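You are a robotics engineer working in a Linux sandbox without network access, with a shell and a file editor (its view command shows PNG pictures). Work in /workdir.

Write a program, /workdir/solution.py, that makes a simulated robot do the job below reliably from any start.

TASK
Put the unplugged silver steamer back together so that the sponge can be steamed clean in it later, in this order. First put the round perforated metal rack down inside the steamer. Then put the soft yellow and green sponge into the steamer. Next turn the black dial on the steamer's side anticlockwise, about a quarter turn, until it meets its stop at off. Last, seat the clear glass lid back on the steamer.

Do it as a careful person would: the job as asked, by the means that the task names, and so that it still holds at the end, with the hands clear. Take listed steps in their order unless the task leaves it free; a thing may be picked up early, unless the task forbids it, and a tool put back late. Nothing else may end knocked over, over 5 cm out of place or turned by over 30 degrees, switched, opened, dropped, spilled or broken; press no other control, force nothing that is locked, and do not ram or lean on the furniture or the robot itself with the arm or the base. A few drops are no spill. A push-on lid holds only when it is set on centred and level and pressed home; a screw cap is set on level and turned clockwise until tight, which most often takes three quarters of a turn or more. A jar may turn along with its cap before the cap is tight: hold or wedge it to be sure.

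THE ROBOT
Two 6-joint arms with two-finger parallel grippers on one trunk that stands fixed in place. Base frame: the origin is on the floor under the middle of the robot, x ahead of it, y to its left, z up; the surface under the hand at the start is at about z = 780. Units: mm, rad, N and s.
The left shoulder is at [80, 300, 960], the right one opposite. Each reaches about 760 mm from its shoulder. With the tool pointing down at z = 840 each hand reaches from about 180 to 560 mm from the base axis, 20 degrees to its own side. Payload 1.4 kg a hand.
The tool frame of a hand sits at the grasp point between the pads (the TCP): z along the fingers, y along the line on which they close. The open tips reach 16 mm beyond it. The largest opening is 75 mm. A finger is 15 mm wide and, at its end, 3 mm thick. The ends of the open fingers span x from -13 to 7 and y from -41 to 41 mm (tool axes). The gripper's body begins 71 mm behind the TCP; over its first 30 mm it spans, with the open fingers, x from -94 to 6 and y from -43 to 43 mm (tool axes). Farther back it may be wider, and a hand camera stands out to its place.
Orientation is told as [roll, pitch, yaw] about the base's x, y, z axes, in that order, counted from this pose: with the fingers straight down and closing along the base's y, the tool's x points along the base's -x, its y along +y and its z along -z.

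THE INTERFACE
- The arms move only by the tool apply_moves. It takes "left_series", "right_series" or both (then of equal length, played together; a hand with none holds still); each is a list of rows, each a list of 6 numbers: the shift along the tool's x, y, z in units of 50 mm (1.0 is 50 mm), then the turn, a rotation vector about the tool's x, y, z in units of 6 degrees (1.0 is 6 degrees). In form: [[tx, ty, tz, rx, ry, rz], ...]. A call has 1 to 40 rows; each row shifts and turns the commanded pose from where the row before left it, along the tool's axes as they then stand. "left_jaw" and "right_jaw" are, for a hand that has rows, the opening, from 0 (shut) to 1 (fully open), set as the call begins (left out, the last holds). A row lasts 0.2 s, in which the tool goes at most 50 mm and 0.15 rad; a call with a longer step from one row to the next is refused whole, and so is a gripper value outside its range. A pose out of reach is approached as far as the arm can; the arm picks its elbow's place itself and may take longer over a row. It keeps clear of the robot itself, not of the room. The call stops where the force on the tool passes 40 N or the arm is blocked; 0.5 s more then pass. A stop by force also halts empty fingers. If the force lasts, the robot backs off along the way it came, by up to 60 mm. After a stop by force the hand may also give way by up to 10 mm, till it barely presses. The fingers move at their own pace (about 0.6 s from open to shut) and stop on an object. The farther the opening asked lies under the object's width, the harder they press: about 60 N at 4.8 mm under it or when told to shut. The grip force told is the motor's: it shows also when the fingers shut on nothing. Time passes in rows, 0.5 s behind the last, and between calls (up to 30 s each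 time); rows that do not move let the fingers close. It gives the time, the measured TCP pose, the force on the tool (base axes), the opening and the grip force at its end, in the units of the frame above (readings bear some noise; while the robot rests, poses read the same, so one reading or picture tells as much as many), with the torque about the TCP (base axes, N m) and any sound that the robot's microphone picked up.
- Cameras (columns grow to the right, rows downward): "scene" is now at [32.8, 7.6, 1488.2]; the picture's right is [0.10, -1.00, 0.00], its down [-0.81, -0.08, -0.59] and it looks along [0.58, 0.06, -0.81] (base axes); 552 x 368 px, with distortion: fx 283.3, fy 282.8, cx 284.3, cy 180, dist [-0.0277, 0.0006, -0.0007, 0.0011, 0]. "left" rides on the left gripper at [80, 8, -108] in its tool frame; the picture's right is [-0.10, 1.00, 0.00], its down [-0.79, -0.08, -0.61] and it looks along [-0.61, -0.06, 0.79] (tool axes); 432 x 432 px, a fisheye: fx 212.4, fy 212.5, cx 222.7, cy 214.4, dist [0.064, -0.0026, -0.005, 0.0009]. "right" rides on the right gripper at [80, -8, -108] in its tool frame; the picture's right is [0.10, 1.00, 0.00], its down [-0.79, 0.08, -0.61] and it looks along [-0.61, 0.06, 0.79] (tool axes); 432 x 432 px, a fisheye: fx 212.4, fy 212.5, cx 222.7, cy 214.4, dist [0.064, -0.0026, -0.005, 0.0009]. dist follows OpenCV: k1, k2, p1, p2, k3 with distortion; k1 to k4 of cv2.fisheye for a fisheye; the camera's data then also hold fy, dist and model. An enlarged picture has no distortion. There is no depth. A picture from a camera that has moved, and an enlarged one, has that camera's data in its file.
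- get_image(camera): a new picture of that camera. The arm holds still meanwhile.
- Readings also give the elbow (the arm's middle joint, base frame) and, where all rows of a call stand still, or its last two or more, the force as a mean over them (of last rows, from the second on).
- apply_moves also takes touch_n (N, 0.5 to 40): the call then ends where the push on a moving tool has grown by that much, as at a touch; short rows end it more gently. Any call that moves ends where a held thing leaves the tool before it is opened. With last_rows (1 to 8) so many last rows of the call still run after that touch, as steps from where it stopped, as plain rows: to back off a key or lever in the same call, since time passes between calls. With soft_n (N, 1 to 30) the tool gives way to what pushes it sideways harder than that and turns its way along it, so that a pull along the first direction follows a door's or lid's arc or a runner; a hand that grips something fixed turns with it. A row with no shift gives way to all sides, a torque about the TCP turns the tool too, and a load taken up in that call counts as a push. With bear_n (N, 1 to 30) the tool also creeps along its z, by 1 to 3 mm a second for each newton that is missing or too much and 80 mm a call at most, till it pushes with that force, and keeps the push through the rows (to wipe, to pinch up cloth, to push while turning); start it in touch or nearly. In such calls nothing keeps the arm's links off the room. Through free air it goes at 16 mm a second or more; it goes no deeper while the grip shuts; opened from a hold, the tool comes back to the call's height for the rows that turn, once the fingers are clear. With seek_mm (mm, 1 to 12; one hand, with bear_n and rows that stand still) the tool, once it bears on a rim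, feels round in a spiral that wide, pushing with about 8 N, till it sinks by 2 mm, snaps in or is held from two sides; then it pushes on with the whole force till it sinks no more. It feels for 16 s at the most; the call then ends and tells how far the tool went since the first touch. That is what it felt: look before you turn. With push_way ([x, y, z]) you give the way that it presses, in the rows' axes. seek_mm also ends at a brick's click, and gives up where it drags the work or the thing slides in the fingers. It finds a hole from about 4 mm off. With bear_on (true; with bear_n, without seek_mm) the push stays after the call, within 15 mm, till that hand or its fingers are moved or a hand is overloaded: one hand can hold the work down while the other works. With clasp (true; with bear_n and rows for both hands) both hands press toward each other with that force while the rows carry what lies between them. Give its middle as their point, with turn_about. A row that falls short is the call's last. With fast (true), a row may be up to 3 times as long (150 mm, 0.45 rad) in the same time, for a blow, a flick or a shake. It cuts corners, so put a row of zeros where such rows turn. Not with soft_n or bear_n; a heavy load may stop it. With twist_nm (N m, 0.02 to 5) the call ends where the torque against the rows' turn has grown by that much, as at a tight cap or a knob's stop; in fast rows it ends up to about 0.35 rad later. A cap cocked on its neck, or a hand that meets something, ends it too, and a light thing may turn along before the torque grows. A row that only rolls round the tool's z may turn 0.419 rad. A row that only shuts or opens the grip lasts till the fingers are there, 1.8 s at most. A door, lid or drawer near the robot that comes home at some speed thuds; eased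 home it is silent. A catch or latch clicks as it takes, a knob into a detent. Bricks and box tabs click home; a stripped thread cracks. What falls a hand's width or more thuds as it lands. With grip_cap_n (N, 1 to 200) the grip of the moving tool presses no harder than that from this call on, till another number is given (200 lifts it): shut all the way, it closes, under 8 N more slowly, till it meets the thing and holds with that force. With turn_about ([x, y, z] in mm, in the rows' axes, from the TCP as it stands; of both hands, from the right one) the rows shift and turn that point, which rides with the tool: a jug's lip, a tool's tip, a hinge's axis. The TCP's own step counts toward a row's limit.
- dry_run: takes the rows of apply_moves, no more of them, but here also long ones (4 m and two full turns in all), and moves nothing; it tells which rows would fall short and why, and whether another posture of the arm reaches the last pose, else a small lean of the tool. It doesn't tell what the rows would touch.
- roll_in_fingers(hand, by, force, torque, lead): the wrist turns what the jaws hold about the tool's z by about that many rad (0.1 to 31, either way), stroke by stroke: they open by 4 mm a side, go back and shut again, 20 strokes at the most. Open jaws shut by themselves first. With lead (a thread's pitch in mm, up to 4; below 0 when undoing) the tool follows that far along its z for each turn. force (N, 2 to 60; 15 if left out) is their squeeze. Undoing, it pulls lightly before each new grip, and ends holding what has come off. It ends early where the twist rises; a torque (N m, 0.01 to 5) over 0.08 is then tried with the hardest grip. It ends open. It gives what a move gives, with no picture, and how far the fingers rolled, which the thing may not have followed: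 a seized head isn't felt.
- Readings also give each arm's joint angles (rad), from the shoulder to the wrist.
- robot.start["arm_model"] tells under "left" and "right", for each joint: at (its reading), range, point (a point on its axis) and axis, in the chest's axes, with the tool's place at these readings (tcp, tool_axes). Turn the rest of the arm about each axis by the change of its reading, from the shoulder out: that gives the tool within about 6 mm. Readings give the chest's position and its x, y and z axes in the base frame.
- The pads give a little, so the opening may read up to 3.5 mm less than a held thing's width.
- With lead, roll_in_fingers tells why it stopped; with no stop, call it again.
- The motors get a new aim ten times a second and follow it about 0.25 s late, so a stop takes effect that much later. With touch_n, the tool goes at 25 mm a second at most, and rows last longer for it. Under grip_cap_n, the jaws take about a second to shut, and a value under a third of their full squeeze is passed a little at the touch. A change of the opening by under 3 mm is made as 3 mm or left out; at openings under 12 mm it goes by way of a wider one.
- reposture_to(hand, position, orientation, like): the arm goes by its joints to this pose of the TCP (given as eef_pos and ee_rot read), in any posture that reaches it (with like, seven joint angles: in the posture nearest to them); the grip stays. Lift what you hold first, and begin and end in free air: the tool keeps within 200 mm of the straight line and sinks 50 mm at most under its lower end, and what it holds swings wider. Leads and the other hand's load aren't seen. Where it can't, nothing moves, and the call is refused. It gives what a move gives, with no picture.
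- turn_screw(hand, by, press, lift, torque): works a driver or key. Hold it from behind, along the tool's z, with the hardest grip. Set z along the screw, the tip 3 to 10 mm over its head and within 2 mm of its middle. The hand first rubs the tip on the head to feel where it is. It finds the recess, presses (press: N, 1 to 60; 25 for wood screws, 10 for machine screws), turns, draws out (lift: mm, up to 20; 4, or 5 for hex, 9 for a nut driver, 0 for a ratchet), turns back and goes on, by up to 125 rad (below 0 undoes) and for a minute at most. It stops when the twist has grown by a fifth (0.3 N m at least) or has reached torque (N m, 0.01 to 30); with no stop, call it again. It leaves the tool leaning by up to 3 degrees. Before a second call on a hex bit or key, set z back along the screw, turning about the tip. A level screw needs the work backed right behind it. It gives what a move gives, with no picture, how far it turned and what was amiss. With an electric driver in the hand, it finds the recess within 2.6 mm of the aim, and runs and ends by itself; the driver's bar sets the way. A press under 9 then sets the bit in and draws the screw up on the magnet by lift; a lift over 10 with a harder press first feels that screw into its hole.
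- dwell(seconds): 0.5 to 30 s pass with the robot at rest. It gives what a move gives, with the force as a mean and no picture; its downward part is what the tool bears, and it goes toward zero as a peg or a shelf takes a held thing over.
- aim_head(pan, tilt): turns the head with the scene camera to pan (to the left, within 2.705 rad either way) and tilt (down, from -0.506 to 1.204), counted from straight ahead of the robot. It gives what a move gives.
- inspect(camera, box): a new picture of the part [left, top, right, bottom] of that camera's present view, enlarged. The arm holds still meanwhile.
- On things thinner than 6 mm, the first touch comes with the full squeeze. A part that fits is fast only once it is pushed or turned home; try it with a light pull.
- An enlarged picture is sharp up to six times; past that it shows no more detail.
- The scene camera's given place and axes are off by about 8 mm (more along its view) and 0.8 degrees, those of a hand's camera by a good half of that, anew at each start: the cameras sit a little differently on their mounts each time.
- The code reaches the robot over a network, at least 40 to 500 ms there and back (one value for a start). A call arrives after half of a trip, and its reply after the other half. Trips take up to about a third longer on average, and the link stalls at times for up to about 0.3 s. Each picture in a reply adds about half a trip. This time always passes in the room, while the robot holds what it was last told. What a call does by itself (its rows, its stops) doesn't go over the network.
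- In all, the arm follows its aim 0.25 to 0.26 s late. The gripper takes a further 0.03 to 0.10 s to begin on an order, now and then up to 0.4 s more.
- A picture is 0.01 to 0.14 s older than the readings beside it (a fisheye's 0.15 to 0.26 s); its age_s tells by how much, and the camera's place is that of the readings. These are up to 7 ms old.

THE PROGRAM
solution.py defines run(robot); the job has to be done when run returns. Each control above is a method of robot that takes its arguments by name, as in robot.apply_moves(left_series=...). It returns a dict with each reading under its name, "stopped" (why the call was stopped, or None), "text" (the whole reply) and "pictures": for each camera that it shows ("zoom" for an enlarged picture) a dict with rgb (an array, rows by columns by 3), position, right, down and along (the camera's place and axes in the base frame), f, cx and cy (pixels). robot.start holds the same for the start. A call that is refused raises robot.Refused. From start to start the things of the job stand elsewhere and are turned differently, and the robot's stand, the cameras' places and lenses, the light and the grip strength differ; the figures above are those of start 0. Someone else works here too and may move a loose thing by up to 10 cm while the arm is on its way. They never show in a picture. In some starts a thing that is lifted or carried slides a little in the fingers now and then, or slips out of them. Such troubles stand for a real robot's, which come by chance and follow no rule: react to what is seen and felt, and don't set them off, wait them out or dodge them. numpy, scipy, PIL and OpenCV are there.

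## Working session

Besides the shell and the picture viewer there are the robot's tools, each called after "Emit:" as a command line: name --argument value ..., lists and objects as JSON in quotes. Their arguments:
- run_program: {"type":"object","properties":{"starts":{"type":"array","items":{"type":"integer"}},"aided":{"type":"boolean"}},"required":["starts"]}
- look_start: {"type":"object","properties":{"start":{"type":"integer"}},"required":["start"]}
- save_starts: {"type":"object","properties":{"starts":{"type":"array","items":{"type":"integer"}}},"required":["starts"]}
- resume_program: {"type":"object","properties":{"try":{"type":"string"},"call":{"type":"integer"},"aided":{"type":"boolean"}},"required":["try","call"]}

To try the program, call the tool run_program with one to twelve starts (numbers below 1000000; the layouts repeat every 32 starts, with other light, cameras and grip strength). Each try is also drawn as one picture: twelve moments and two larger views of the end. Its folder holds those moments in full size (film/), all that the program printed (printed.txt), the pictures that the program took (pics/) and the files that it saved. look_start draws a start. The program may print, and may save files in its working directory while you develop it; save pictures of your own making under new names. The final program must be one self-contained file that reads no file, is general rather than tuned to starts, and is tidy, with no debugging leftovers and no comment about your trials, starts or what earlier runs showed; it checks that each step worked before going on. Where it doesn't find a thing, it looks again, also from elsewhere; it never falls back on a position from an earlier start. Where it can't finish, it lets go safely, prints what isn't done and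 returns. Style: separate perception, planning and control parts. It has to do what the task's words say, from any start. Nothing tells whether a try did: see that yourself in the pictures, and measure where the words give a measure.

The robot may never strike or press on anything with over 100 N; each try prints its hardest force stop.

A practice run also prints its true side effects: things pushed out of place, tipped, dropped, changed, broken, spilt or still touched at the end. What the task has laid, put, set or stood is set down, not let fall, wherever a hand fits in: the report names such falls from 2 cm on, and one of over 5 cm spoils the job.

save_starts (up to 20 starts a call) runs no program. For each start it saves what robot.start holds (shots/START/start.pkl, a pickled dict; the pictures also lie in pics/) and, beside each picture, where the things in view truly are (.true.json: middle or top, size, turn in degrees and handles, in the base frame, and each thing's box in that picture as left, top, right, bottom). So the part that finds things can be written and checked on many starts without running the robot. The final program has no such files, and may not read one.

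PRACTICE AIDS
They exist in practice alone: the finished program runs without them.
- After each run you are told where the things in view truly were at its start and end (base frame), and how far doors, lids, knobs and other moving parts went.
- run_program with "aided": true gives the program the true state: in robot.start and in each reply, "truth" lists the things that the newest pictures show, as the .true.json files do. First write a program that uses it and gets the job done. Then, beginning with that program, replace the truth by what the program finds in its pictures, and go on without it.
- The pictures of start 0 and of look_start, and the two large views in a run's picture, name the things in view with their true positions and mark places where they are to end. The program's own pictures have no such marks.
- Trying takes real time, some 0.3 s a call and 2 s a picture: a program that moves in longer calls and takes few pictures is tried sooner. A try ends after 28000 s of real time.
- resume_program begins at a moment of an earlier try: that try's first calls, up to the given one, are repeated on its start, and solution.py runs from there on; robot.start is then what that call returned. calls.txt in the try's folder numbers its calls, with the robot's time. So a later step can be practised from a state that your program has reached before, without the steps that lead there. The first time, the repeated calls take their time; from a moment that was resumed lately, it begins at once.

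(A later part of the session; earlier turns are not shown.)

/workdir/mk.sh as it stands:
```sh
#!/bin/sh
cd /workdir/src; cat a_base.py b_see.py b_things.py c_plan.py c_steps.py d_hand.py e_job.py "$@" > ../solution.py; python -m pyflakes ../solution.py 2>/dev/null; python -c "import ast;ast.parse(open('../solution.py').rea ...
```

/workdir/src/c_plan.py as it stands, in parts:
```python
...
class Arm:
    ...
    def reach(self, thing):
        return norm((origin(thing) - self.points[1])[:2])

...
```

```bash
cd /workdir; cat src/b_see.py src/b_things.py
```

```text
# ---------------------------------------------------------------- perception

class View:
    """A picture with its camera, and maps of its edges."""

    def __init__(self, picture, correction=np.eye(4)):
        self.data = picture
        self.camera = correction @ frame(picture['position'], np.c_[picture['right'], picture['down'], picture['along']])
        self.colour = np.asarray(picture['rgb'], np.float32) / 255
        self.brightness = self.colour.mean(2)
        red, green, blue = np.moveaxis(cv2.GaussianBlur(self.colour, (0, 0), 1.0), 2, 0)
        total = red + green + blue + 0.03
        self.spongy = np.clip(np.minimum(green - blue, 2 * green - 1.3 * red) / total, 0, 0.2) * 5
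        self.pale = np.minimum(np.minimum(red, green), blue) ** 0.5
        self.edges, self.fields = self.find_edges(), {}

    def project(self, points):
        x, y, z = np.moveaxis((points - origin(self.camera)) @ self.camera[:3, :3], -1, 0)
        lens, k = self.data.get('model'), self.data.get('dist')
        if lens == 'fisheye':
            r = np.hypot(x, y) + 1e-9
            angle = np.minimum(np.arctan2(r, z), 1.6)
            scale = angle * np.polyval([*k[::-1], 1], angle ** 2) / r
            x, y = x * scale, y * scale
        else:
            x, y = x / np.maximum(z, 1), y / np.maximum(z, 1)
            if k is not None:
                r2 = np.minimum(x * x + y * y, 4)
                scale = np.polyval([k[4], k[1], k[0], 1], r2) + 2 * (k[2] * y + k[3] * x)
                x, y = x * scale + k[3] * r2, y * scale + k[2] * r2
        f = self.data['f']
        return np.stack([self.data['cx'] + f * x, self.data['cy'] + self.data.get('fy', f) * y], -1).astype(np.float32)

    def sample(self, image, points):
        pixels = self.project(points)
        return cv2.remap(image, pixels[..., 0], pixels[..., 1], cv2.INTER_LINEAR)

    def contrast(self, image, frames, inside, around):
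        """For each frame: how much higher an image reads at some of its points than at others."""
        return self.sample(image, place(frames, inside)).mean(-1) - self.sample(image, place(frames, around)).mean(-1)

    def pixels_per_mm(self, point):
        return self.data['f'] / norm(point - origin(self.camera))

    def find_edges(self):
        """Thin edges, each as the doubled angle of its normal, weighted by how far it stands out of the grain."""
        image = cv2.GaussianBlur(np.sqrt(self.colour + 0.01), (0, 0), 0.9)
        gx, gy = cv2.Sobel(image, -1, 1, 0) / 8, cv2.Sobel(image, -1, 0, 1) / 8
        doubled = ((gx + 1j * gy) ** 2).mean(2)
        strength = np.sqrt(np.abs(doubled))
        gradient = np.sqrt(doubled) * 3e4
        thin = cv2.Canny(gradient.real.astype(np.int16), gradient.imag.astype(np.int16), 1, 1, L2gradient=True) > 0
        grain = 3 * np.median(strength[self.brightness > 0.02]) + 0.002
        doubled *= thin / (strength ** 2 + grain ** 2)
        return np.dstack([doubled.real, doubled.imag]).astype(np.float32)

    def on_edges(self, pixels, normals, blur):
        """About 1 where the picture has an edge through a pixel and square to its normal, about 0 elsewhere."""
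        if blur not in self.fields:
            near, around = (cv2.GaussianBlur(self.edges, (0, 0), width) for width in (blur, 3 * blur + 3))
            self.fields[blur] = (near - around) * (3.4 * blur)
        field = cv2.remap(self.fields[blur], pixels[..., 0], pixels[..., 1], cv2.INTER_LINEAR)
        x, y = np.moveaxis(normals, -1, 0)
        return np.clip(field[..., 0] * (x * x - y * y) + field[..., 1] * 2 * x * y, -0.3, 1)

    def trace(self, frames, outline):
        """For each frame and each stroke of an outline: its pixel, its normal in the picture, whether it shows."""
        start, end = (self.project(place(frames, outline[:, i])) for i in (0, 1))
        eye = ((origin(self.camera) - origin(frames))[:, None] @ frames[:, :3, :3])[:, 0]
        shows = eye @ outline[:, 2].T >= (outline[:, 0] * outline[:, 2]).sum(1)
        return start, (unit(end - start)[..., ::-1] * [1, -1]).astype(np.float32), shows

    def support(self, frames, outline, blur):
        """For each frame: the share of the outline's visible strokes that lie on edges."""
        pixels, normals, shows = self.trace(frames, outline)
        return (self.on_edges(pixels, normals, blur) * shows).sum(-1) / np.maximum(shows.sum(-1), 1)


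def strokes(points, directions):
    """An outline: short strokes along the edges of a thing, each as its two ends and the side it is seen from."""
    return np.stack([points, points + 0.5 * unit(directions), 0 * points], 1)


def seen_from(side, outline):
    return np.stack(np.broadcast_arrays(outline[:, 0], outline[:, 1], side), 1)


def seen_from_inside(outline):
    return seen_from(-unit(outline[:, 0] * [1, 1, 0]), outline)


def ring(radius, height=0.0, count=72, centre=(0, 0, 0), phase=0.0, bulge=0.0):
    """A ring about z; it may bulge toward four corners, as the rims of the steamer and of its lid do."""
    def at(angles):
        return heading(angles) * (radius - bulge * np.cos(4 * angles))[:, None] + Z * height + centre
    angles = np.arange(count) * 2 * math.pi / count + phase
    return strokes(at(angles), at(angles + 0.01) - at(angles - 0.01))


def segment(a, b, count=8):
    return strokes(np.linspace(a, b, count), np.subtract(b, a))


def rectangle(half_x, half_y, centre, rounding=0.0, count=8):
    x, y = X * half_x, Y * half_y
    sides = [(y * side, x - X * rounding) for side in (-1, 1)] + [(x * side, y - Y * rounding) for side in (-1, 1)]
    return np.vstack([segment(centre + middle - half, centre + middle + half, count) for middle, half in sides])


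def disc(radius, height=0.0, count=40):
    """Points spread evenly over a disc."""
    index = np.arange(count)
    return heading(index * 2.4) * radius * np.sqrt((index[:, None] + 0.5) / count) + Z * height


def peaks(view, frames, scores, spacing, count):
    """The best frames that lie at least so many pixels from each other."""
    pixels, scores, best = view.project(origin(frames)), scores.copy(), []
    for _ in range(count):
        index = np.argmax(scores)
        best.append(frames[index])
        scores[norm(pixels - pixels[index]) < spacing] = -np.inf
    return best


def fit(view, outline, guess, reach, depth, turn, cue=None, blurs=(4.0, 2.8, 2.0, 1.3), count=500):
    """Draws an outline onto the picture's edges from many starts at once; returns the best frame and its support.

    The starts lie around the guess: within reach across the line of sight, depth along it, turn about its own axes.
    """
    sight = unit(origin(guess) - origin(view.camera))
    across = unit(np.cross(sight, axis(view.camera, 1)))
    shifts = np.array([across * reach, np.cross(sight, across) * reach, sight * depth])

    def frames(x):
        return moved(guess, x[..., :3] @ shifts, (x[..., 3:] * turn) @ guess[:3, :3].T)

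    points = place(guess, outline[:, 0])[:, None]
    lens = view.project(points + np.eye(3)) - view.project(points)
    x = np.random.default_rng(0).uniform(-1, 1, (count, 6))
    for blur in blurs:
        for _ in range(4):
            T = frames(x)
            pixels, normals, shows = view.trace(T, outline)
            behind, ahead = (np.maximum(view.on_edges(pixels + side * blur * normals, normals, blur), 0) * shows
                             for side in (-0.5, 0.5))
            way = normals[..., :1] * lens[..., 0] + normals[..., 1:] * lens[..., 1]
            lever = place(T, outline[:, 0]) - origin(T)[:, None]
            J = np.dstack([way @ shifts.T, np.cross(lever, way) @ guess[:3, :3] * turn])
            stiffness = (J.transpose(0, 2, 1) * (ahead + behind)[:, None] / 2) @ J + 6 * np.eye(6)
            pull = (blur * (ahead - behind)[:, None] @ J)[:, 0] - 3 * x
            x = np.clip(x + np.linalg.solve(stiffness, pull[..., None])[..., 0], -2, 2)
        scores = view.support(frames(x), outline, blur) - 0.004 * norm(x) ** 2
        x = x[np.argsort(-scores if cue is None else -scores - cue(view, frames(x)))[:len(x) // 3 + 4]]
    return frames(x[0]), float(view.support(frames(x[:1]), outline, blurs[-1])[0])


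def sponge_outline():
    """The far edges of the green top, and on the near sides the seam under the green and the lower edge."""
    parts = []
    for out, along, reach, half in ((X, Y, 46.5, 24), (-X, Y, 46.5, 24), (Y, X, 31.5, 39), (-Y, X, 31.5, 39)):
        for side, middle in ((-out, out * 1.5 + Z * 15.7), (out, Z * 10.4), (out, -out * 0.7 - Z * 14.5)):
            middle = middle + out * reach
            parts.append(seen_from(side, segment(middle - along * half, middle + along * half, 10)))
    return np.vstack(parts)


RACK_EDGE = ring(RACK_RADIUS, count=90)
HOLE_CENTRES = np.vstack([heading(np.arange(count) * 2 * math.pi / count - rad(17.2)) * radius
                          for count, radius in ((6, 18), (12, 34), (18, 50), (24, 66))])
RACK_HOLES = np.vstack([ring(4, count=4, centre=centre, phase=i) for i, centre in enumerate(HOLE_CENTRES)])
STEAMER_RIM = np.vstack([ring(107.7, -0.6, bulge=1.5), ring(93.1, -1.7, bulge=1.5)])
STEAMER_HANDLES = np.vstack([seen_from(Y * side + Z * 0.6, rectangle(half, 11, np.array([0, reach * side, height]), 3, 6))
                             for side in (-1, 1) for half, reach, height in ((34.5, 119.5, -30), (36.5, 123, -43))])
FINGER_OUTLINE_OFFSET = np.array([1.2, -0.8, -3.3])
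LID_RIM = np.vstack([ring(106.6, 13, bulge=1.5), ring(94.2, 16.7, phase=0.04, bulge=1.5),
                     seen_from_inside(ring(87, 6.5, 48, bulge=1.5))])
LID_OUTLINE = np.vstack([LID_RIM, ring(22, 56, 36)])
DIAL_OUTLINE = np.vstack([ring(35.5, -13, 60), ring(15.5, count=30), rectangle(16.2, 4.6, Z * 10, 1.5),
                          *(segment([7, y, 10], [16, y, 10], 10) for y in (-1.2, 1.2))])


def dark_inside(view, frames):
    return -view.contrast(view.pale, frames, disc(80), ring(101, count=24)[:, 0])


def pale_plate(view, frames):
    return view.contrast(view.pale, frames, disc(76), ring(92, count=24)[:, 0])


def dark_knob(view, frames):
    return -view.contrast(view.pale, frames, disc(17, 56, 12), ring(36, 56, 16)[:, 0])


def white_pointer(view, frames):
    stripe = np.linspace([8, 0, 10], [15, 0, 10], 4)
    return view.contrast(view.pale, frames, stripe, np.vstack([stripe + 3 * Y, stripe - 3 * Y]))


def sponge_colour(view, frames):
    return 0.5 * view.contrast(view.spongy, frames, disc(1, count=24) * [44, 28, 0] + Z * 15, ring(68, 5, 16)[:, 0])


class Shape:
    """How a thing looks: a coarse outline to find it by, a fine one to measure it by, and a cue of its shades.

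    The fine outline repeats with the period; the coarse one is tried at so many turns within it.
    """

    def __init__(self, coarse, fine, cue, period, turns=1):
        self.coarse, self.fine, self.cue, self.period, self.turns = coarse, fine, cue, period, turns

    def candidates(self, view, height, count=3):
        """The likeliest places of the thing anywhere on the table."""
        x, y = np.meshgrid(np.arange(150.0, 800, 6), np.arange(-600.0, 600, 6))
        frames = frame(np.c_[x.ravel(), y.ravel(), np.full(x.size, height)])
        likely = frames[np.argsort(-self.cue(view, frames))[:1500], None]
        likely = (likely @ turns_about_z(self.period, self.turns)).reshape(-1, 4, 4)
        return peaks(view, likely, view.support(likely, self.coarse, 1.6) + self.cue(view, likely), 15, count)

    def measure(self, view, guess, reach, lean, depth=14.0, turned=False):
        """The thing's frame near a guess and its support; with turned, the guess says nothing of its turn."""
        starts = guess @ turns_about_z(self.period, self.turns if turned else 1)
        T = max((fit(view, self.coarse, T, reach, depth, [lean, lean, 0.15], count=300) for T in starts), key=lambda found: found[1])[0]
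        if turned:
            frames = T @ turns_about_z(self.period, round(self.period / rad(1.5)))
            T = frames[np.argmax(view.support(frames, self.fine, 2.0))]
        return fit(view, self.fine, T, 2.0, depth / 2, [lean / 2, lean / 2, 0.06], None, (2.8, 2.0, 1.3), 60)


SHAPES = {'steamer': Shape(STEAMER_RIM, np.vstack([STEAMER_RIM, STEAMER_HANDLES]), dark_inside, math.pi, 6),
          'rack': Shape(RACK_EDGE, np.vstack([RACK_EDGE, RACK_HOLES]), pale_plate, math.pi / 3),
          'sponge': Shape(sponge_outline(), sponge_outline(), sponge_colour, math.pi, 10),
          'lid': Shape(LID_OUTLINE, LID_OUTLINE, dark_knob, math.pi / 2, 3),
          'dial': Shape(DIAL_OUTLINE, DIAL_OUTLINE, None, math.pi),
          'held lid': Shape(LID_RIM, LID_RIM, None, math.pi / 2, 3)}


def finger_outline(opening):
    edges = (((7, 2.2, 14), (7, 7.4, -14), 10), ((7, 11.3, -22), (7, 23, -52), 10),
             ((-9.1, 0, 14), (-27.7, 0, -12), 6), ((7, 0.3, 15.8), (7, 2.2, 15.8), 2))
    return np.vstack([segment((a + Y * opening / 2) * [1, side, 1], (b + Y * opening / 2) * [1, side, 1], count)
                      for side in (-1, 1) for a, b, count in edges])


def mount_error(view, tool, opening):
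    """The shift, in tool axes, from where a hand camera is said to sit to where its own fingers show it to be."""
    seen, support = fit(view, finger_outline(opening), tool, 6.0, 6.0, 0.0)
    return FINGER_OUTLINE_OFFSET - origin(np.linalg.inv(tool) @ seen), support


def levelling(camera, rack):
    """The correction of the scene camera that makes the rack, as it was seen, stand level on the table."""
    turn = rotation(np.cross(axis(rack, 2), Z))
    sight = turn @ (origin(rack) - origin(camera))
    way = unit(sight) - Z
    shift = way * (RESTING_Z['rack'] - origin(camera)[2] - sight[2]) / way[2]
    return frame(origin(camera) + shift, turn) @ frame(-origin(camera))


def upright(T, height):
    return frame(origin(T) * [1, 1, 0] + Z * height, rotation(Z * azimuth(axis(T, 0))))


def legs_shown(view, rack):
    """How well a view from the side shows legs where the rack's frame has them."""
    legs = np.vstack([segment(out * 56 - Z * 12, out * 47 - Z * 52, 14) for out in heading(np.arange(3) * 2 * math.pi / 3)])
    across = unit(np.cross(origin(rack) - origin(view.camera), Z))
    shifts = np.arange(-7.0, 7.1, 0.5)[:, None] * across
    return float(np.max(sum(view.support(moved(rack, shifts + across * side), legs, 1.5) for side in (-2.2, 2.2))) / 2)


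def rack_inside(view, steamer):
    """The rack's frame in the steamer, at any lean that it can rest at, found by its holes; and its support."""
    middle = origin(steamer) - Z * (POT_DEPTH - RACK_HEIGHT - 2)
    scale, shade = view.pixels_per_mm(middle), np.log(view.brightness + 0.02)
    spots = np.tanh(12 * (cv2.GaussianBlur(shade, (0, 0), 5.5 * scale) - cv2.GaussianBlur(shade, (0, 0), 2.4 * scale)))

    def on_holes(view, frames):
        return view.sample(spots, place(frames, HOLE_CENTRES)).mean(-1)

    leans = [heading(way) * lean for lean in np.radians(np.arange(0, 57, 7))
             for way in np.linspace(0, 2 * math.pi, 1 + int(45 * lean), endpoint=False)]
    span = np.arange(-21, 22, 3.5)
    shifts = np.array([[x, y, 0] for x in span for y in span])
    starts = []
    for lean in leans:
        near = shifts[norm(shifts) < 9 + 18 * norm(lean)]
        frames = (frame(middle + near, rotation(lean))[:, None] @ turns_about_z(math.pi / 3, 15)).reshape(-1, 4, 4)
        scores = on_holes(view, frames)
        starts.append((scores.max(), frames[np.argmax(scores)]))
    starts.sort(key=lambda start: -start[0])
    fits = [fit(view, SHAPES['rack'].fine, T, 3.0, 10.0, [0.08, 0.08, 0.05], on_holes, (2.0, 1.3, 1.3), 60) for _, T in starts[:8]]
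    return max(fits, key=lambda fit: fit[1])


def sponge_inside(view, steamer):
    """How much of the sponge's colour shows on the rack in the steamer, in areas of the sponge's face."""
    plate = steamer @ frame(-Z * (POT_DEPTH - RACK_HEIGHT - SPONGE_HALF[2]))
    share = (view.sample(view.spongy, place(plate[None], disc(85, count=600))) > 0.4).mean()
    return float(share * math.pi * 85 ** 2 / (4 * SPONGE_HALF[0] * SPONGE_HALF[1]))


def dial_turn(view, dial):
    """The turn of the dial's pointer anticlockwise from level, judged against the zero mark; and its support."""
    fits = [fit(view, DIAL_OUTLINE, dial @ spin(turn), 40.0, 20.0, [0.14, 0.14, 0.14], white_pointer)
            for turn in np.radians(range(-15, 106, 15))]
    bar, support = max(fits, key=lambda found: found[1] + white_pointer(view, found[0][None])[0])
    turns = azimuth(axis(np.linalg.inv(dial) @ bar, 0)) + np.radians(range(-9, 10))
    zero = np.array([0, 27.7, -13])
    digit, beside = zero + ring(1, count=12)[:, 0] * [1.4, 2.3, 0], zero + np.outer([-3.2, 0, 3.2], X)
    return turns[np.argmax(view.contrast(view.pale, bar @ spin(-turns), digit, beside))], support
```

```bash
cd /workdir; cat src/hooks.py src/x3.py src/x4.py dev/k7.py dev/k4.py dev/ed.py dev/sm.py dev/tr.sh dev/sv.py dev/lib.py
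```

```text
# ======== dev hooks ========
import pickle,time,sys
np.set_printoptions(precision=1,suppress=True,linewidth=220)
LOG=[];NAMES={'rack':'steaming rack','steamer':'food steamer','sponge':'sponge','dial':'food steamer heat dial','lid':'food steamer lid'}
TRUTH={};TAG=[''];OUT=[];N=[0];JOB=[None]
def say(*a):
    if not OUT: OUT.append(open('trace.txt','w'))
    print(*a,file=OUT[0],flush=True)
def caller(k=2,n=2):
    f=sys._getframe(k);o=[]
    while f and len(o)<n:
        if f.f_code.co_name not in('call','follow','picture','hand_view','close_up','wrapped','<module>','enter','<genexpr>','<lambda>'): o.append(f.f_code.co_name)
        f=f.f_back
    return '<'.join(o)
def describe(T):
    R=T[:3,:3];z=R[:,2];az=math.atan2(z[1],z[0]);el=math.asin(np.clip(-z[2],-1,1));y=np.array([-math.sin(az),math.cos(az),0]);x=np.cross(y,z)
    return '%s%s'%(T[:3,3].round().astype(int),np.degrees([az,el,math.atan2(R[:,0]@y,R[:,0]@x)]).round().astype(int))
def thing(T): return '%s yaw %.0f tilt %.1f high %.0f'%(origin(T),np.degrees(azimuth(axis(T,0))),np.degrees(tilt(T)),np.degrees(azimuth(-axis(T,2))))
def truth_frame(name,t):
    c=np.array(t['centre'],float)
    if name=='sponge':
        k=np.array(t['corners'])[:,:2];e=k[1]-k[0];f=k[2]-k[1];yaw=azimuth(e if norm(e)>norm(f) else f)
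    else: yaw=rad(t['yaw']+{'steamer':-90,'rack':17.2,'lid':0}[name])
    return frame([c[0],c[1],RESTING_Z[name]],rotation(Z*yaw))
def brief(t): return ' '.join('%s %s'%(k[0],v) for k,v in t.items() if k in('centre','yaw','tilt','now'))
_call=Link.call
def call(self,control,**a):
    N[0]+=1
    try: r=_call(self,control,**a)
    except Trouble as e: say('   !! refused',N[0],e);raise
    now={n:t for t in r.get('truth',[]) for n in NAMES if NAMES[n]==t['name']}
    for n,t in now.items():
        if n not in TRUTH or brief(TRUTH[n])!=brief(t): say('      TRUE',n,brief(t))
    TRUTH.update(now)
    if r.get('pictures'):
        LOG.append(dict(n=N[0],tag=caller(1,3),control=control,args=a,truth=now,things=dict(JOB[0].things) if JOB[0] else {},readings={k:v for k,v in self.readings.items() if k not in('pictures','text','truth')}))
        pickle.dump(LOG,open('log.pkl','wb'))
    notes=[(k,v) for k,v in r.items() if k not in self.robot.start and not any(w in k for w in('so far','allow','mean','truth','taken','times;'))]
    if notes or r.get('stopped'): say('   !!',N[0],r.get('stopped'),notes)
    return r
Link.call=call
_follow=Hand.follow
def follow(self,path,*a,**k):
    try: _follow(self,path,*a,**k)
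    finally:
        s,t=self.lag();say('  %d %s %s %s lag %s %.1f sag %s F %s op %.1f'%(N[0],self.name[0],caller(),describe(self.tool()),s.round().astype(int),np.degrees(norm(t)),np.degrees(self.sag).round().astype(int),np.round(self.read('force')).astype(int),self.read('opening')))
Hand.follow=follow
_set_jaw=Hand.set_jaw
def set_jaw(self,*a,**k):
    try: _set_jaw(self,*a,**k)
    finally: say('  %d %s jaw %s %s op %.1f'%(N[0],self.name[0],caller(),describe(self.tool()),self.read('opening')))
Hand.set_jaw=set_jaw
_print=print
def print(*a,**k):
    _print(*a,**k)
    if 'file' not in k: say('PRINT',*a)
_picture=Eyes.picture
def picture(self,*a,**k):
    v=_picture(self,*a,**k);LOG[-1]['camera']=v.camera;v.index=len(LOG)-1;pickle.dump(LOG,open('log.pkl','wb'));return v
Eyes.picture=picture
_measure=Shape.measure
def measure(self,view,guess,*a,**k):
    T,q=_measure(self,view,guess,*a,**k);name=[n for n in SHAPES if SHAPES[n] is self][0]
    if hasattr(view,'index'): LOG[view.index].setdefault('fits',[]).append((name,guess,T,q,a,k));pickle.dump(LOG,open('log.pkl','wb'))
    if JOB[0]: say('    %d fit %s %s %.2f %s off %s %s'%(N[0],name,caller(2,2),q,thing(T),origin(T-guess).round(),np.degrees(turn_between(guess,T)).round()))
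    return T,q
Shape.measure=measure
def traced(name,show):
    f=globals()[name]
    def wrapped(*a,**k):
        r=f(*a,**k)
        if JOB[0]: say('    %s'%name,show(r,*a))
        return r
    globals()[name]=wrapped
for n_,s_ in dict(legs_shown=lambda r,v,T:'%.2f yaw %.0f'%(r,np.degrees(azimuth(axis(T,0)))%120),mount_error=lambda r,*a:r,
    plan_rack_entry=lambda r,P,*a:'%.0f %s hold %s'%(r[1],thing(P.arm.tool(r[0][-1])@P.load[1]),origin(P.load[1])),plan_rack_push=lambda r,P,*a:'%.0f %s'%(r[1],describe(P.arm.tool(r[0][-1]))),
    plan_sponge_entry=lambda r,P,*a:'%.0f %s'%(r[1],thing(P.arm.tool(r[0][-1])@P.load[1])),plan_dial=lambda r,*a:'%.0f'%r[2],sponge_inside=lambda r,*a:'%.2f'%r,dial_turn=lambda r,*a:'%.2f turn %.0f'%(r[1],np.degrees(r[0]))).items():
    if n_ in globals(): traced(n_,s_)
traced('rack_inside',lambda r,v,S:'%.2f %s rel %s'%(r[1],thing(r[0]),origin(r[0])-30*axis(r[0],2)-origin(S)))
_attempt=attempt
def attempt(step,*a,**k):
    JOB[0]=step.__self__;say('=====',step.__name__)
    return _attempt(step,*a,**k)
def run(robot):
    job=JOB[0]=Job(robot);job.prepare();job.find('rack')
    S=job.find('steamer');shift=plan_steamer_shift([h.arm for h in job.hands],S);say('shift',shift)
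    job.slide_steamer(shift)
    S2=job.find('steamer');say('moved',origin(S2-S))
    job.slide_steamer(origin(S-S2))
    say('left',origin(job.find('steamer')-S))
from k4 import *
globals().update(load('a_base.py','b_see.py','b_things.py','c_plan.py','c_steps.py','d_hand.py','hooks.py'))
import builtins;print=builtins.print
for s in range(32):
    T={n:tf(s,n) for n in('steamer','rack','sponge','lid')};st=start(s);A=[Arm(st,n) for n in('left','right')]
    if all(a.reach(T['steamer'])<DEEP_REACH[a.side] for a in A): continue
    sh=plan_steamer_shift(A,T['steamer']);way=unit(sh);S2=moved(T['steamer'],sh)
    print(s,sh[:2],'room',[round(apart(S2,T[n])-RADIUS[n]-107) for n in('rack','sponge','lid')],end=' ')
    for th,shift in((T,sh),({**T,'steamer':S2},-sh)):
      for a in A:
        q,m=plan_rim_grasp(Planner(a,th,52),way,shift);print('| %.0f'%m,'['+describe(a.tool(q)).split('][')[1],end=' ')
    print()
from lib import *
import time
globals().update(load('a_base.py','b_see.py','b_things.py','c_plan.py','c_steps.py'))
def tf(s,name):
    t=truth(s,name);c=np.array(t['centre'],float)
    if name=='sponge':
        k=np.array(t['corners'])[:,:2];e=k[1]-k[0];f=k[2]-k[1];yaw=azimuth(e if norm(e)>norm(f) else f)
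    else: yaw=rad(t['yaw']+{'steamer':-90,'rack':17.2,'lid':0}[name])
    return frame([c[0],c[1],RESTING_Z[name]],rotation(Z*yaw))
if __name__=='__main__':
  for s in range(32):
    T={n:tf(s,n) for n in('steamer','rack','sponge','lid')}
    st=start(s);A={n:Arm(st,n) for n in('left','right')}
    d={n:norm((origin(T['steamer'])-A[n].points[1])[:2]) for n in A}
    o=[]
    for slant in(35,55):
        h=rack_hold(rad(slant),rad(25));P=Planner(A['right'],{'steamer':T['steamer']},3,('rack',h));p,m=plan_rack_entry(P,h);R=A['right'].tool(p[-1])@h
        o.append('%3.0f/%3.0f'%(m,apart(R,T['steamer'])))
    h=sponge_hold(rad(70));P=Planner(A['right'],{'steamer':T['steamer']},68,('sponge',h));p,m=plan_sponge_entry(P,h,900);R=A['right'].tool(p[-1])@h
    print(s,*[str(origin(T[n])[:2].astype(int)) for n in T],'R%.0f L%.0f'%(d['right'],d['left']),*o,'sp %.0f/%.0f'%(m,apart(R,T['steamer'])),flush=True)
def sub(p,*pairs):
    p='/workdir/src/'+p;s=open(p).read()
    for a,b in pairs:
        if isinstance(a,tuple):
            i=s.index(a[0]);j=s.index(a[1],i) if a[1] else len(s);s=s[:i]+b+s[j:]
        else:
            assert a in s,(p,a);s=s.replace(a,b)
    open(p,'w').write(s)
"""sm.py RUN : one-glance summary of each start from the traces"""
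from lib import *
import re
for r in runs(sys.argv[1]):
    L=open(f'/workdir/runs/{r}/trace.txt').read().split('\n');last={};first={};step='';ev=[];tl=[]
    for l in L:
        if l.startswith('====='): step=l.split()[1]
        m=re.match(r'\s+TRUE (\w+) c (\[.*?\])(.*)',l)
        if m:
            c=np.array(eval(m[2]));rest=dict(zip(m[3].split()[::2],map(float,m[3].split()[1::2])));n=m[1];last[n]=(c,rest);first.setdefault(n,(c,rest))
        if l.startswith('PRINT'): ev.append(l[6:90])
        if '!!' in l and 'click' not in l: ev.append(re.sub(r'\s+',' ',l)[:110])
        m=re.match(r'\s+rack_inside (\S+) .* tilt (\S+)',l)
        if m: tl.append('%s/%.0f(%s)'%(m[1][1:],float(m[2]),'%.0f'%last['rack'][1]['t']))
    S=last['steamer'][0]
    def rel(n): return '%s %s t%s'%(n,(last[n][0]-S*[1,1,0]).astype(int).tolist(),last[n][1].get('t','')) if n in last else n+' ?'
    print(r[9:],'pot',first['steamer'][0][:2].astype(int),'moved %.0f'%np.linalg.norm(S-first['steamer'][0]),rel('rack'),*tl,rel('sponge'),'dial',last.get('dial',(0,{}))[1].get('n'),rel('lid'))
    for e in ev[:int(sys.argv[2]) if len(sys.argv)>2 else 8]: print('      ',e)
#!/bin/sh
# tr.sh RUN START STEP : part of a trace
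awk -v s="$3" '/^=====/{p=($2==s)} p' /workdir/runs/$1_start$2/trace.txt | sed 's/  */ /g; s/\[ /[/g; s/\.0\([],]\)/\1/g' | cut -c1-150
"""sv.py RUN(prefix or full) TAGSUBSTR [cols size] : show pictures with fits"""
from lib import *
globals().update(load('a_base.py','b_see.py','b_things.py'))
o=[]
for r in [x for p in sys.argv[1].split(',') for x in ([p] if 'start' in p else runs(p))]:
    for e,c in pics(r):
        if not any((t[1:]==str(e['n']) if t[0]=='#' else (t.rstrip('!') in e['tag'] and (t[-1]!='!' or e['control']=='inspect'))) for t in sys.argv[2].split(',')): continue
        v=View(c);v.camera=e['camera'];im=cv2.resize(gam(c['rgb'],.6),None,fx=2,fy=2,interpolation=cv2.INTER_CUBIC)
        for f in e.get("fits",[])[:1]: draw(v,f[2],SHAPES[f[0]].fine,im=im)
        o.append(('%s #%d %s'%(r[4:],e['n'],e['tag'][:30]),im))
sheet(o,*map(int,sys.argv[3:] or(4,420)));print(len(o))
import sys,pickle,json,glob,os,numpy as np,cv2
def load(*parts):
    g={};exec(compile(''.join(open('/workdir/src/'+p).read() for p in parts),'src','exec'),g);return g
def pic(run,n):
    f=[f for f in glob.glob(f'/workdir/runs/{run}/pics/{n:03d}_*.png')][0]
    c=json.load(open(f[:-4]+'.json'));c['rgb']=cv2.imread(f)[...,::-1].copy();return c
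def log(run): return pickle.load(open(f'/workdir/runs/{run}/log.pkl','rb'))
def start(s): return pickle.load(open(f'/workdir/shots/{s%32}/start.pkl','rb'))
def runs(p): return sorted((os.path.basename(r) for r in glob.glob(f'/workdir/runs/{p}_start*')),key=lambda r:int(r.split('start')[1]))
def sheet(ims,cols,size,out='/workdir/dev/v.png'):
    o=[]
    for t,i in ims:
        k=size/max(i.shape[:2]);i=cv2.resize(np.ascontiguousarray(i),None,fx=k,fy=k,interpolation=cv2.INTER_AREA if k<1 else cv2.INTER_CUBIC);cv2.putText(i,t,(3,12),0,.42,(255,255,0));o.append(i)
    H=max(i.shape[0] for i in o);W=max(i.shape[1] for i in o);S=np.zeros((H*((len(o)+cols-1)//cols),W*cols,3),'uint8')
    for k,i in enumerate(o): S[H*(k//cols):H*(k//cols)+i.shape[0],W*(k%cols):W*(k%cols)+i.shape[1]]=i
    cv2.imwrite(out,S[...,::-1])
def gam(i,g=.7): return (255*(i/255)**g).astype('uint8')
np.set_printoptions(precision=1,suppress=True,linewidth=200)
def pics(run,*tags):
    fs=[f for f in sorted(glob.glob(f'/workdir/runs/{run}/pics/*.png')) if not os.path.basename(f).startswith('000_')]
    out=[]
    for e,f in zip(log(run),fs):
        if tags and e['tag'] not in tags: continue
        c=json.load(open(f[:-4]+'.json'));c['rgb']=cv2.imread(f)[...,::-1].copy();out.append((e,c))
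    return out
def draw(view,T,outline,col=(255,255,0),im=None,k=2):
    if im is None: im=cv2.resize(gam(np.array(view.data['rgb'])),None,fx=k,fy=k,interpolation=cv2.INTER_CUBIC)
    P=outline[:,0]@T[:3,:3].T+T[:3,3]
    for u,v in view.project(P):
        if abs(u)<3000 and abs(v)<3000: cv2.circle(im,(int((u+.5)*k-.5),int((v+.5)*k-.5)),1,col,-1)
    return im
def truth(s,name):
    t={}
    for c in('left','right','scene'):
        for x in json.load(open(f'/workdir/shots/{s%32}/pics/000_{c}.true.json'))['things']: t[x['name']]=x
    return t[{'rack':'steaming rack','steamer':'food steamer','sponge':'sponge','dial':'food steamer heat dial','lid':'food steamer lid'}[name]]
```

```bash
cd /workdir; sed -i 's/return norm((origin(thing) - self.points\[1\])\[:2\])/return norm((origin(thing) - self.points[1])[..., :2])/' src/c_plan.py; cd dev; time python k7.py
```

```text
0 [-50.  10.] room [128, 98, 84] | 30 [-98  30   2] | 13 [78 45  0] | 29 [-100   45    1] | 14 [79 53  0] 
2 [-95.  35.] room [127, 123, 95] | 46 [-100    7    4] | 12 [69 41  0] | 50 [-103   38    5] | 17 [70 53  0] 
4 [-30.  25.] room [105, 182, 46] | 47 [36 34 -9] | 3 [50 53  0] | 44 [ 37  46 -10] | 3 [50 53  0] 
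11 [-45.  20.] room [114, 178, 87] | 41 [-104   26    5] | 6 [66 53  0] | 39 [-106   39    5] | 5 [66 53  0] 
12 [-45.  25.] room [119, 150, 87] | 54 [-100   32   11] | 7 [61 51  0] | 53 [ -37   79 -100] | 6 [61 53  0] 
14 [-40.  25.] room [111, 147, 87] | 52 [ 40  37 -13] | 6 [58 51  0] | 50 [ 38  58 -18] | 5 [58 53  0] 
15 [-35.  -5.] room [120, 156, 110] | 15 [-82  53   0] | 22 [97 37 -1] | 9 [-82  53   0] | 24 [98 49  0] 
16 [-50. -15.] room [92, 162, 125] | 13 [-73  53   0] | 33 [103  19  -2] | 8 [-73  53   0] | 33 [105  38  -1] 
17 [-55.  10.] room [158, 209, 61] | 29 [-98  31   1] | 14 [79 45  0] | 30 [-100   49    0] | 13 [80 53  0] 
18 [-50. -15.] room [82, 197, 107] | 13 [-73  53   0] | 33 [103  19  -2] | 8 [-73  53   0] | 33 [105  38  -1] 
19 [-65.  45.] room [149, 191, 86] | 60 [-106   19    9] | 5 [55 53  0] | 58 [-38  79 -94] | 5 [55 53  0] 
20 [-35. -15.] room [98, 97, 118] | 7 [-67  53   0] | 40 [105  18  -3] | 6 [-67  53   0] | 38 [106  31  -4] 
21 [-50.  20.] room [122, 149, 72] | 44 [-101   24    5] | 9 [68 49  0] | 42 [-103   40    6] | 9 [68 53  0] 
23 [-70.   0.] room [72, 155, 139] | 21 [-89  37   1] | 19 [89 33 -1] | 24 [-90  53   0] | 29 [90 53  0] 
24 [-45.  25.] room [127, 186, 74] | 46 [-106   27    7] | 4 [61 53  0] | 44 [-108   43    8] | 4 [61 53  0] 
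29 [-100.  -65.] room [35, 122, 169] | 9 [-57  47   0] | 64 [104   3  -5] | 9 [-57  53   0] | 74 [101  51 -19] 
30 [-100.   20.] room [145, 93, 80] | 35 [-97  13   2] | 15 [78 35  0] | 42 [-101   47    0] | 23 [79 53  0] 
real	0m27.586s
user	0m26.851s
sys	0m0.124s
```

```bash
cd /workdir; ./mk.sh hooks.py x4.py
```

```text
(no output)
```

Emit:
run_program --starts '[30,29,0,19,23,16]' --aided true

```text
start 30: the program ran to its end; ended at 108 s after 56 calls; force stops 0; side effects: none; picture: runs/019_start30/film.png
truly, at the start (base frame, mm): steaming rack middle [694.0, -281.0, 810.0], turned 11.0 degrees; food steamer middle [653.0, 0.0, 900.0], turned -90.0 degrees; sponge middle [481.0, -225.0, 796.0]; food steamer heat dial middle [538.0, 0.0, 832.0], turned to 120.0 degrees (shut 210.0, open 0.0); food steamer lid middle [427.0, 286.0, 811.0], turned -173.0 degrees
truly, at the end (base frame, mm): steaming rack middle [694.0, -281.0, 810.0], turned 11.0 degrees; food steamer middle [632.0, 7.0, 900.0], turned -87.0 degrees; sponge middle [481.0, -225.0, 796.0]; food steamer heat dial middle [517.0, 0.0, 832.0], turned to 120.0 degrees (shut 210.0, open 0.0); food steamer lid middle [427.0, 286.0, 811.0], turned -173.0 degrees
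truly, parts that move: food steamer heat dial turns from 210 (shut) to 0 (open) degrees: 120 at the start, 120 to 120 on the way, 120 at the end

start 29: the program ran to its end; ended at 111 s after 53 calls; force stops 0; side effects: none; picture: runs/019_start29/film.png
truly, at the start (base frame, mm): steaming rack middle [689.0, -141.0, 810.0], turned 169.0 degrees; food steamer middle [653.0, 100.0, 900.0], turned -90.0 degrees; sponge middle [484.0, -241.0, 796.0]; food steamer heat dial middle [538.0, 100.0, 832.0], turned to 120.0 degrees (shut 210.0, open 0.0); food steamer lid middle [424.0, 396.0, 811.0], turned -60.0 degrees; net mat middle [797.0, -442.0, 782.0], its own corners [[948.0, -580.0, 783.0], [951.0, -307.0, 781.0], [662.0, -289.0, 781.0], [643.0, -577.0, 782.0]], 100% lying open
truly, at the end (base frame, mm): steaming rack middle [689.0, -141.0, 810.0], turned 169.0 degrees; food steamer middle [648.0, 98.0, 900.0], turned -91.0 degrees; sponge middle [484.0, -241.0, 796.0]; food steamer heat dial middle [533.0, 100.0, 832.0], turned to 120.0 degrees (shut 210.0, open 0.0); food steamer lid middle [424.0, 396.0, 811.0], turned -60.0 degrees
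truly, parts that move: food steamer heat dial turns from 210 (shut) to 0 (open) degrees: 120 at the start, 120 to 120 on the way, 120 at the end

start 0: the program ran to its end; ended at 106 s after 46 calls; force stops 0; side effects: none; picture: runs/019_start0/film.png
truly, at the start (base frame, mm): steaming rack middle [671.0, -267.0, 810.0], turned -23.0 degrees; food steamer middle [607.0, 17.0, 900.0], turned -8.0 degrees; sponge middle [418.0, -193.0, 796.0]; food steamer heat dial middle [591.0, -97.0, 832.0], turned to 120.0 degrees (shut 210.0, open 0.0); food steamer lid middle [428.0, 296.0, 811.0], turned 19.0 degrees
truly, at the end (base frame, mm): steaming rack middle [671.0, -267.0, 810.0], turned -23.0 degrees; food steamer middle [603.0, 17.0, 900.0], turned -5.0 degrees; sponge middle [418.0, -193.0, 796.0]; food steamer heat dial middle [593.0, -98.0, 832.0], turned to 120.0 degrees (shut 210.0, open 0.0); food steamer lid middle [428.0, 296.0, 811.0], turned 19.0 degrees
truly, parts that move: food steamer heat dial turns from 210 (shut) to 0 (open) degrees: 120 at the start, 120 to 120 on the way, 120 at the end

start 19: the program ran to its end; ended at 94 s after 48 calls; force stops 0; side effects: none; picture: runs/019_start19/film.png
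truly, at the start (base frame, mm): steaming rack middle [645.0, -337.0, 810.0], turned 6.0 degrees; food steamer middle [589.0, -69.0, 900.0], turned -75.0 degrees; sponge middle [474.0, -373.0, 796.0]; food steamer heat dial middle [477.0, -98.0, 832.0], turned to 120.0 degrees (shut 210.0, open 0.0); food steamer lid middle [398.0, 248.0, 811.0], turned -142.0 degrees
truly, at the end (base frame, mm): steaming rack middle [645.0, -337.0, 810.0], turned 6.0 degrees; food steamer middle [587.0, -71.0, 900.0], turned -76.0 degrees; sponge middle [474.0, -373.0, 796.0]; food steamer heat dial middle [475.0, -100.0, 832.0], turned to 120.0 degrees (shut 210.0, open 0.0); food steamer lid middle [398.0, 248.0, 811.0], turned -142.0 degrees
truly, parts that move: food steamer heat dial turns from 210 (shut) to 0 (open) degrees: 120 at the start, 120 to 120 on the way, 120 at the end

start 23: the program crashed; ended at 32 s after 17 calls; force stops 1, the hardest at 40 N; side effects: none; picture: runs/019_start23/film.png
truly, at the start (base frame, mm): steaming rack middle [616.0, -226.0, 810.0], turned 169.0 degrees; food steamer middle [626.0, 26.0, 900.0], turned -91.0 degrees; sponge middle [374.0, -233.0, 796.0]; food steamer heat dial middle [511.0, 28.0, 832.0], turned to 120.0 degrees (shut 210.0, open 0.0); food steamer lid middle [416.0, 350.0, 811.0], turned -2.0 degrees; net mat middle [747.0, -492.0, 782.0], its own corners [[898.0, -630.0, 783.0], [901.0, -357.0, 781.0], [612.0, -339.0, 781.0], [593.0, -627.0, 782.0]], 100% lying open
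truly, at the end (base frame, mm): steaming rack middle [616.0, -226.0, 810.0], turned 169.0 degrees; food steamer middle [626.0, 26.0, 900.0], turned -91.0 degrees; sponge middle [374.0, -233.0, 796.0]; food steamer heat dial middle [511.0, 28.0, 832.0], turned to 120.0 degrees (shut 210.0, open 0.0); food steamer lid middle [416.0, 350.0, 811.0], turned -2.0 degrees; raw flower cracker middle [878.0, 270.0, 786.0]
truly, parts that move: food steamer heat dial turns from 210 (shut) to 0 (open) degrees: 120 at the start, 120 to 120 on the way, 120 at the end
Traceback (most recent call last):
  File "solution.py", line 1743, in run
    job.slide_steamer(shift)
    ~~~~~~~~~~~~~~~~~^^^^^^^
  File "solution.py", line 1304, in slide_steamer
    self.go(hand, approach(grasp)[0], jaw=52)
    ~~~~~~~^^^^^^^^^^^^^^^^^^^^^^^^^^^^^^^^^^
  File "solution.py", line 1158, in go
    hand.follow(route, 40.0 if hand.load is None else 25.0, jaw)
    ~~~~~~~~~~~^^^^^^^^^^^^^^^^^^^^^^^^^^^^^^^^^^^^^^^^^^^^^^^^^
  File "solution.py", line 1704, in follow
    try: _follow(self,path,*a,**k)
         ~~~~~~~^^^^^^^^^^^^^^^^^^
  File "solution.py", line 969, in follow
    self.play(self.rows_through(commands, pace), jaw, **options)
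    ~~~~~~~~~^^^^^^^^^^^^^^^^^^^^^^^^^^^^^^^^^^^^^^^^^^^^^^^^^^^
  File "solution.py", line 958, in play
    raise Trouble(f"the {self.name} arm fell short: {reply['stopped'] or 'out of reach'}")
<run_path>.Trouble: the left arm fell short: stopped in row 30 (left hand): the force on the tool passed its limit at 40 N (the readings are from after the stop); the commanded pose is now the measured one

start 16: the program ran to its end; ended at 103 s after 51 calls; force stops 0; side effects: none; picture: runs/019_start16/film.png
truly, at the start (base frame, mm): steaming rack middle [626.0, -234.0, 810.0], turned -106.0 degrees; food steamer middle [603.0, 50.0, 900.0], turned -90.0 degrees; sponge middle [340.0, -209.0, 796.0]; food steamer heat dial middle [488.0, 50.0, 832.0], turned to 120.0 degrees (shut 210.0, open 0.0); food steamer lid middle [394.0, 334.0, 811.0], turned 160.0 degrees; net mat middle [747.0, -492.0, 782.0], its own corners [[898.0, -630.0, 783.0], [901.0, -357.0, 781.0], [612.0, -339.0, 781.0], [593.0, -627.0, 782.0]], 100% lying open
truly, at the end (base frame, mm): steaming rack middle [626.0, -234.0, 810.0], turned -106.0 degrees; food steamer middle [593.0, 55.0, 900.0], turned -85.0 degrees; sponge middle [340.0, -209.0, 796.0]; food steamer heat dial middle [478.0, 46.0, 832.0], turned to 120.0 degrees (shut 210.0, open 0.0); food steamer lid middle [394.0, 334.0, 811.0], turned 160.0 degrees
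truly, parts that move: food steamer heat dial turns from 210 (shut) to 0 (open) degrees: 120 at the start, 120 to 120 on the way, 120 at the end
```

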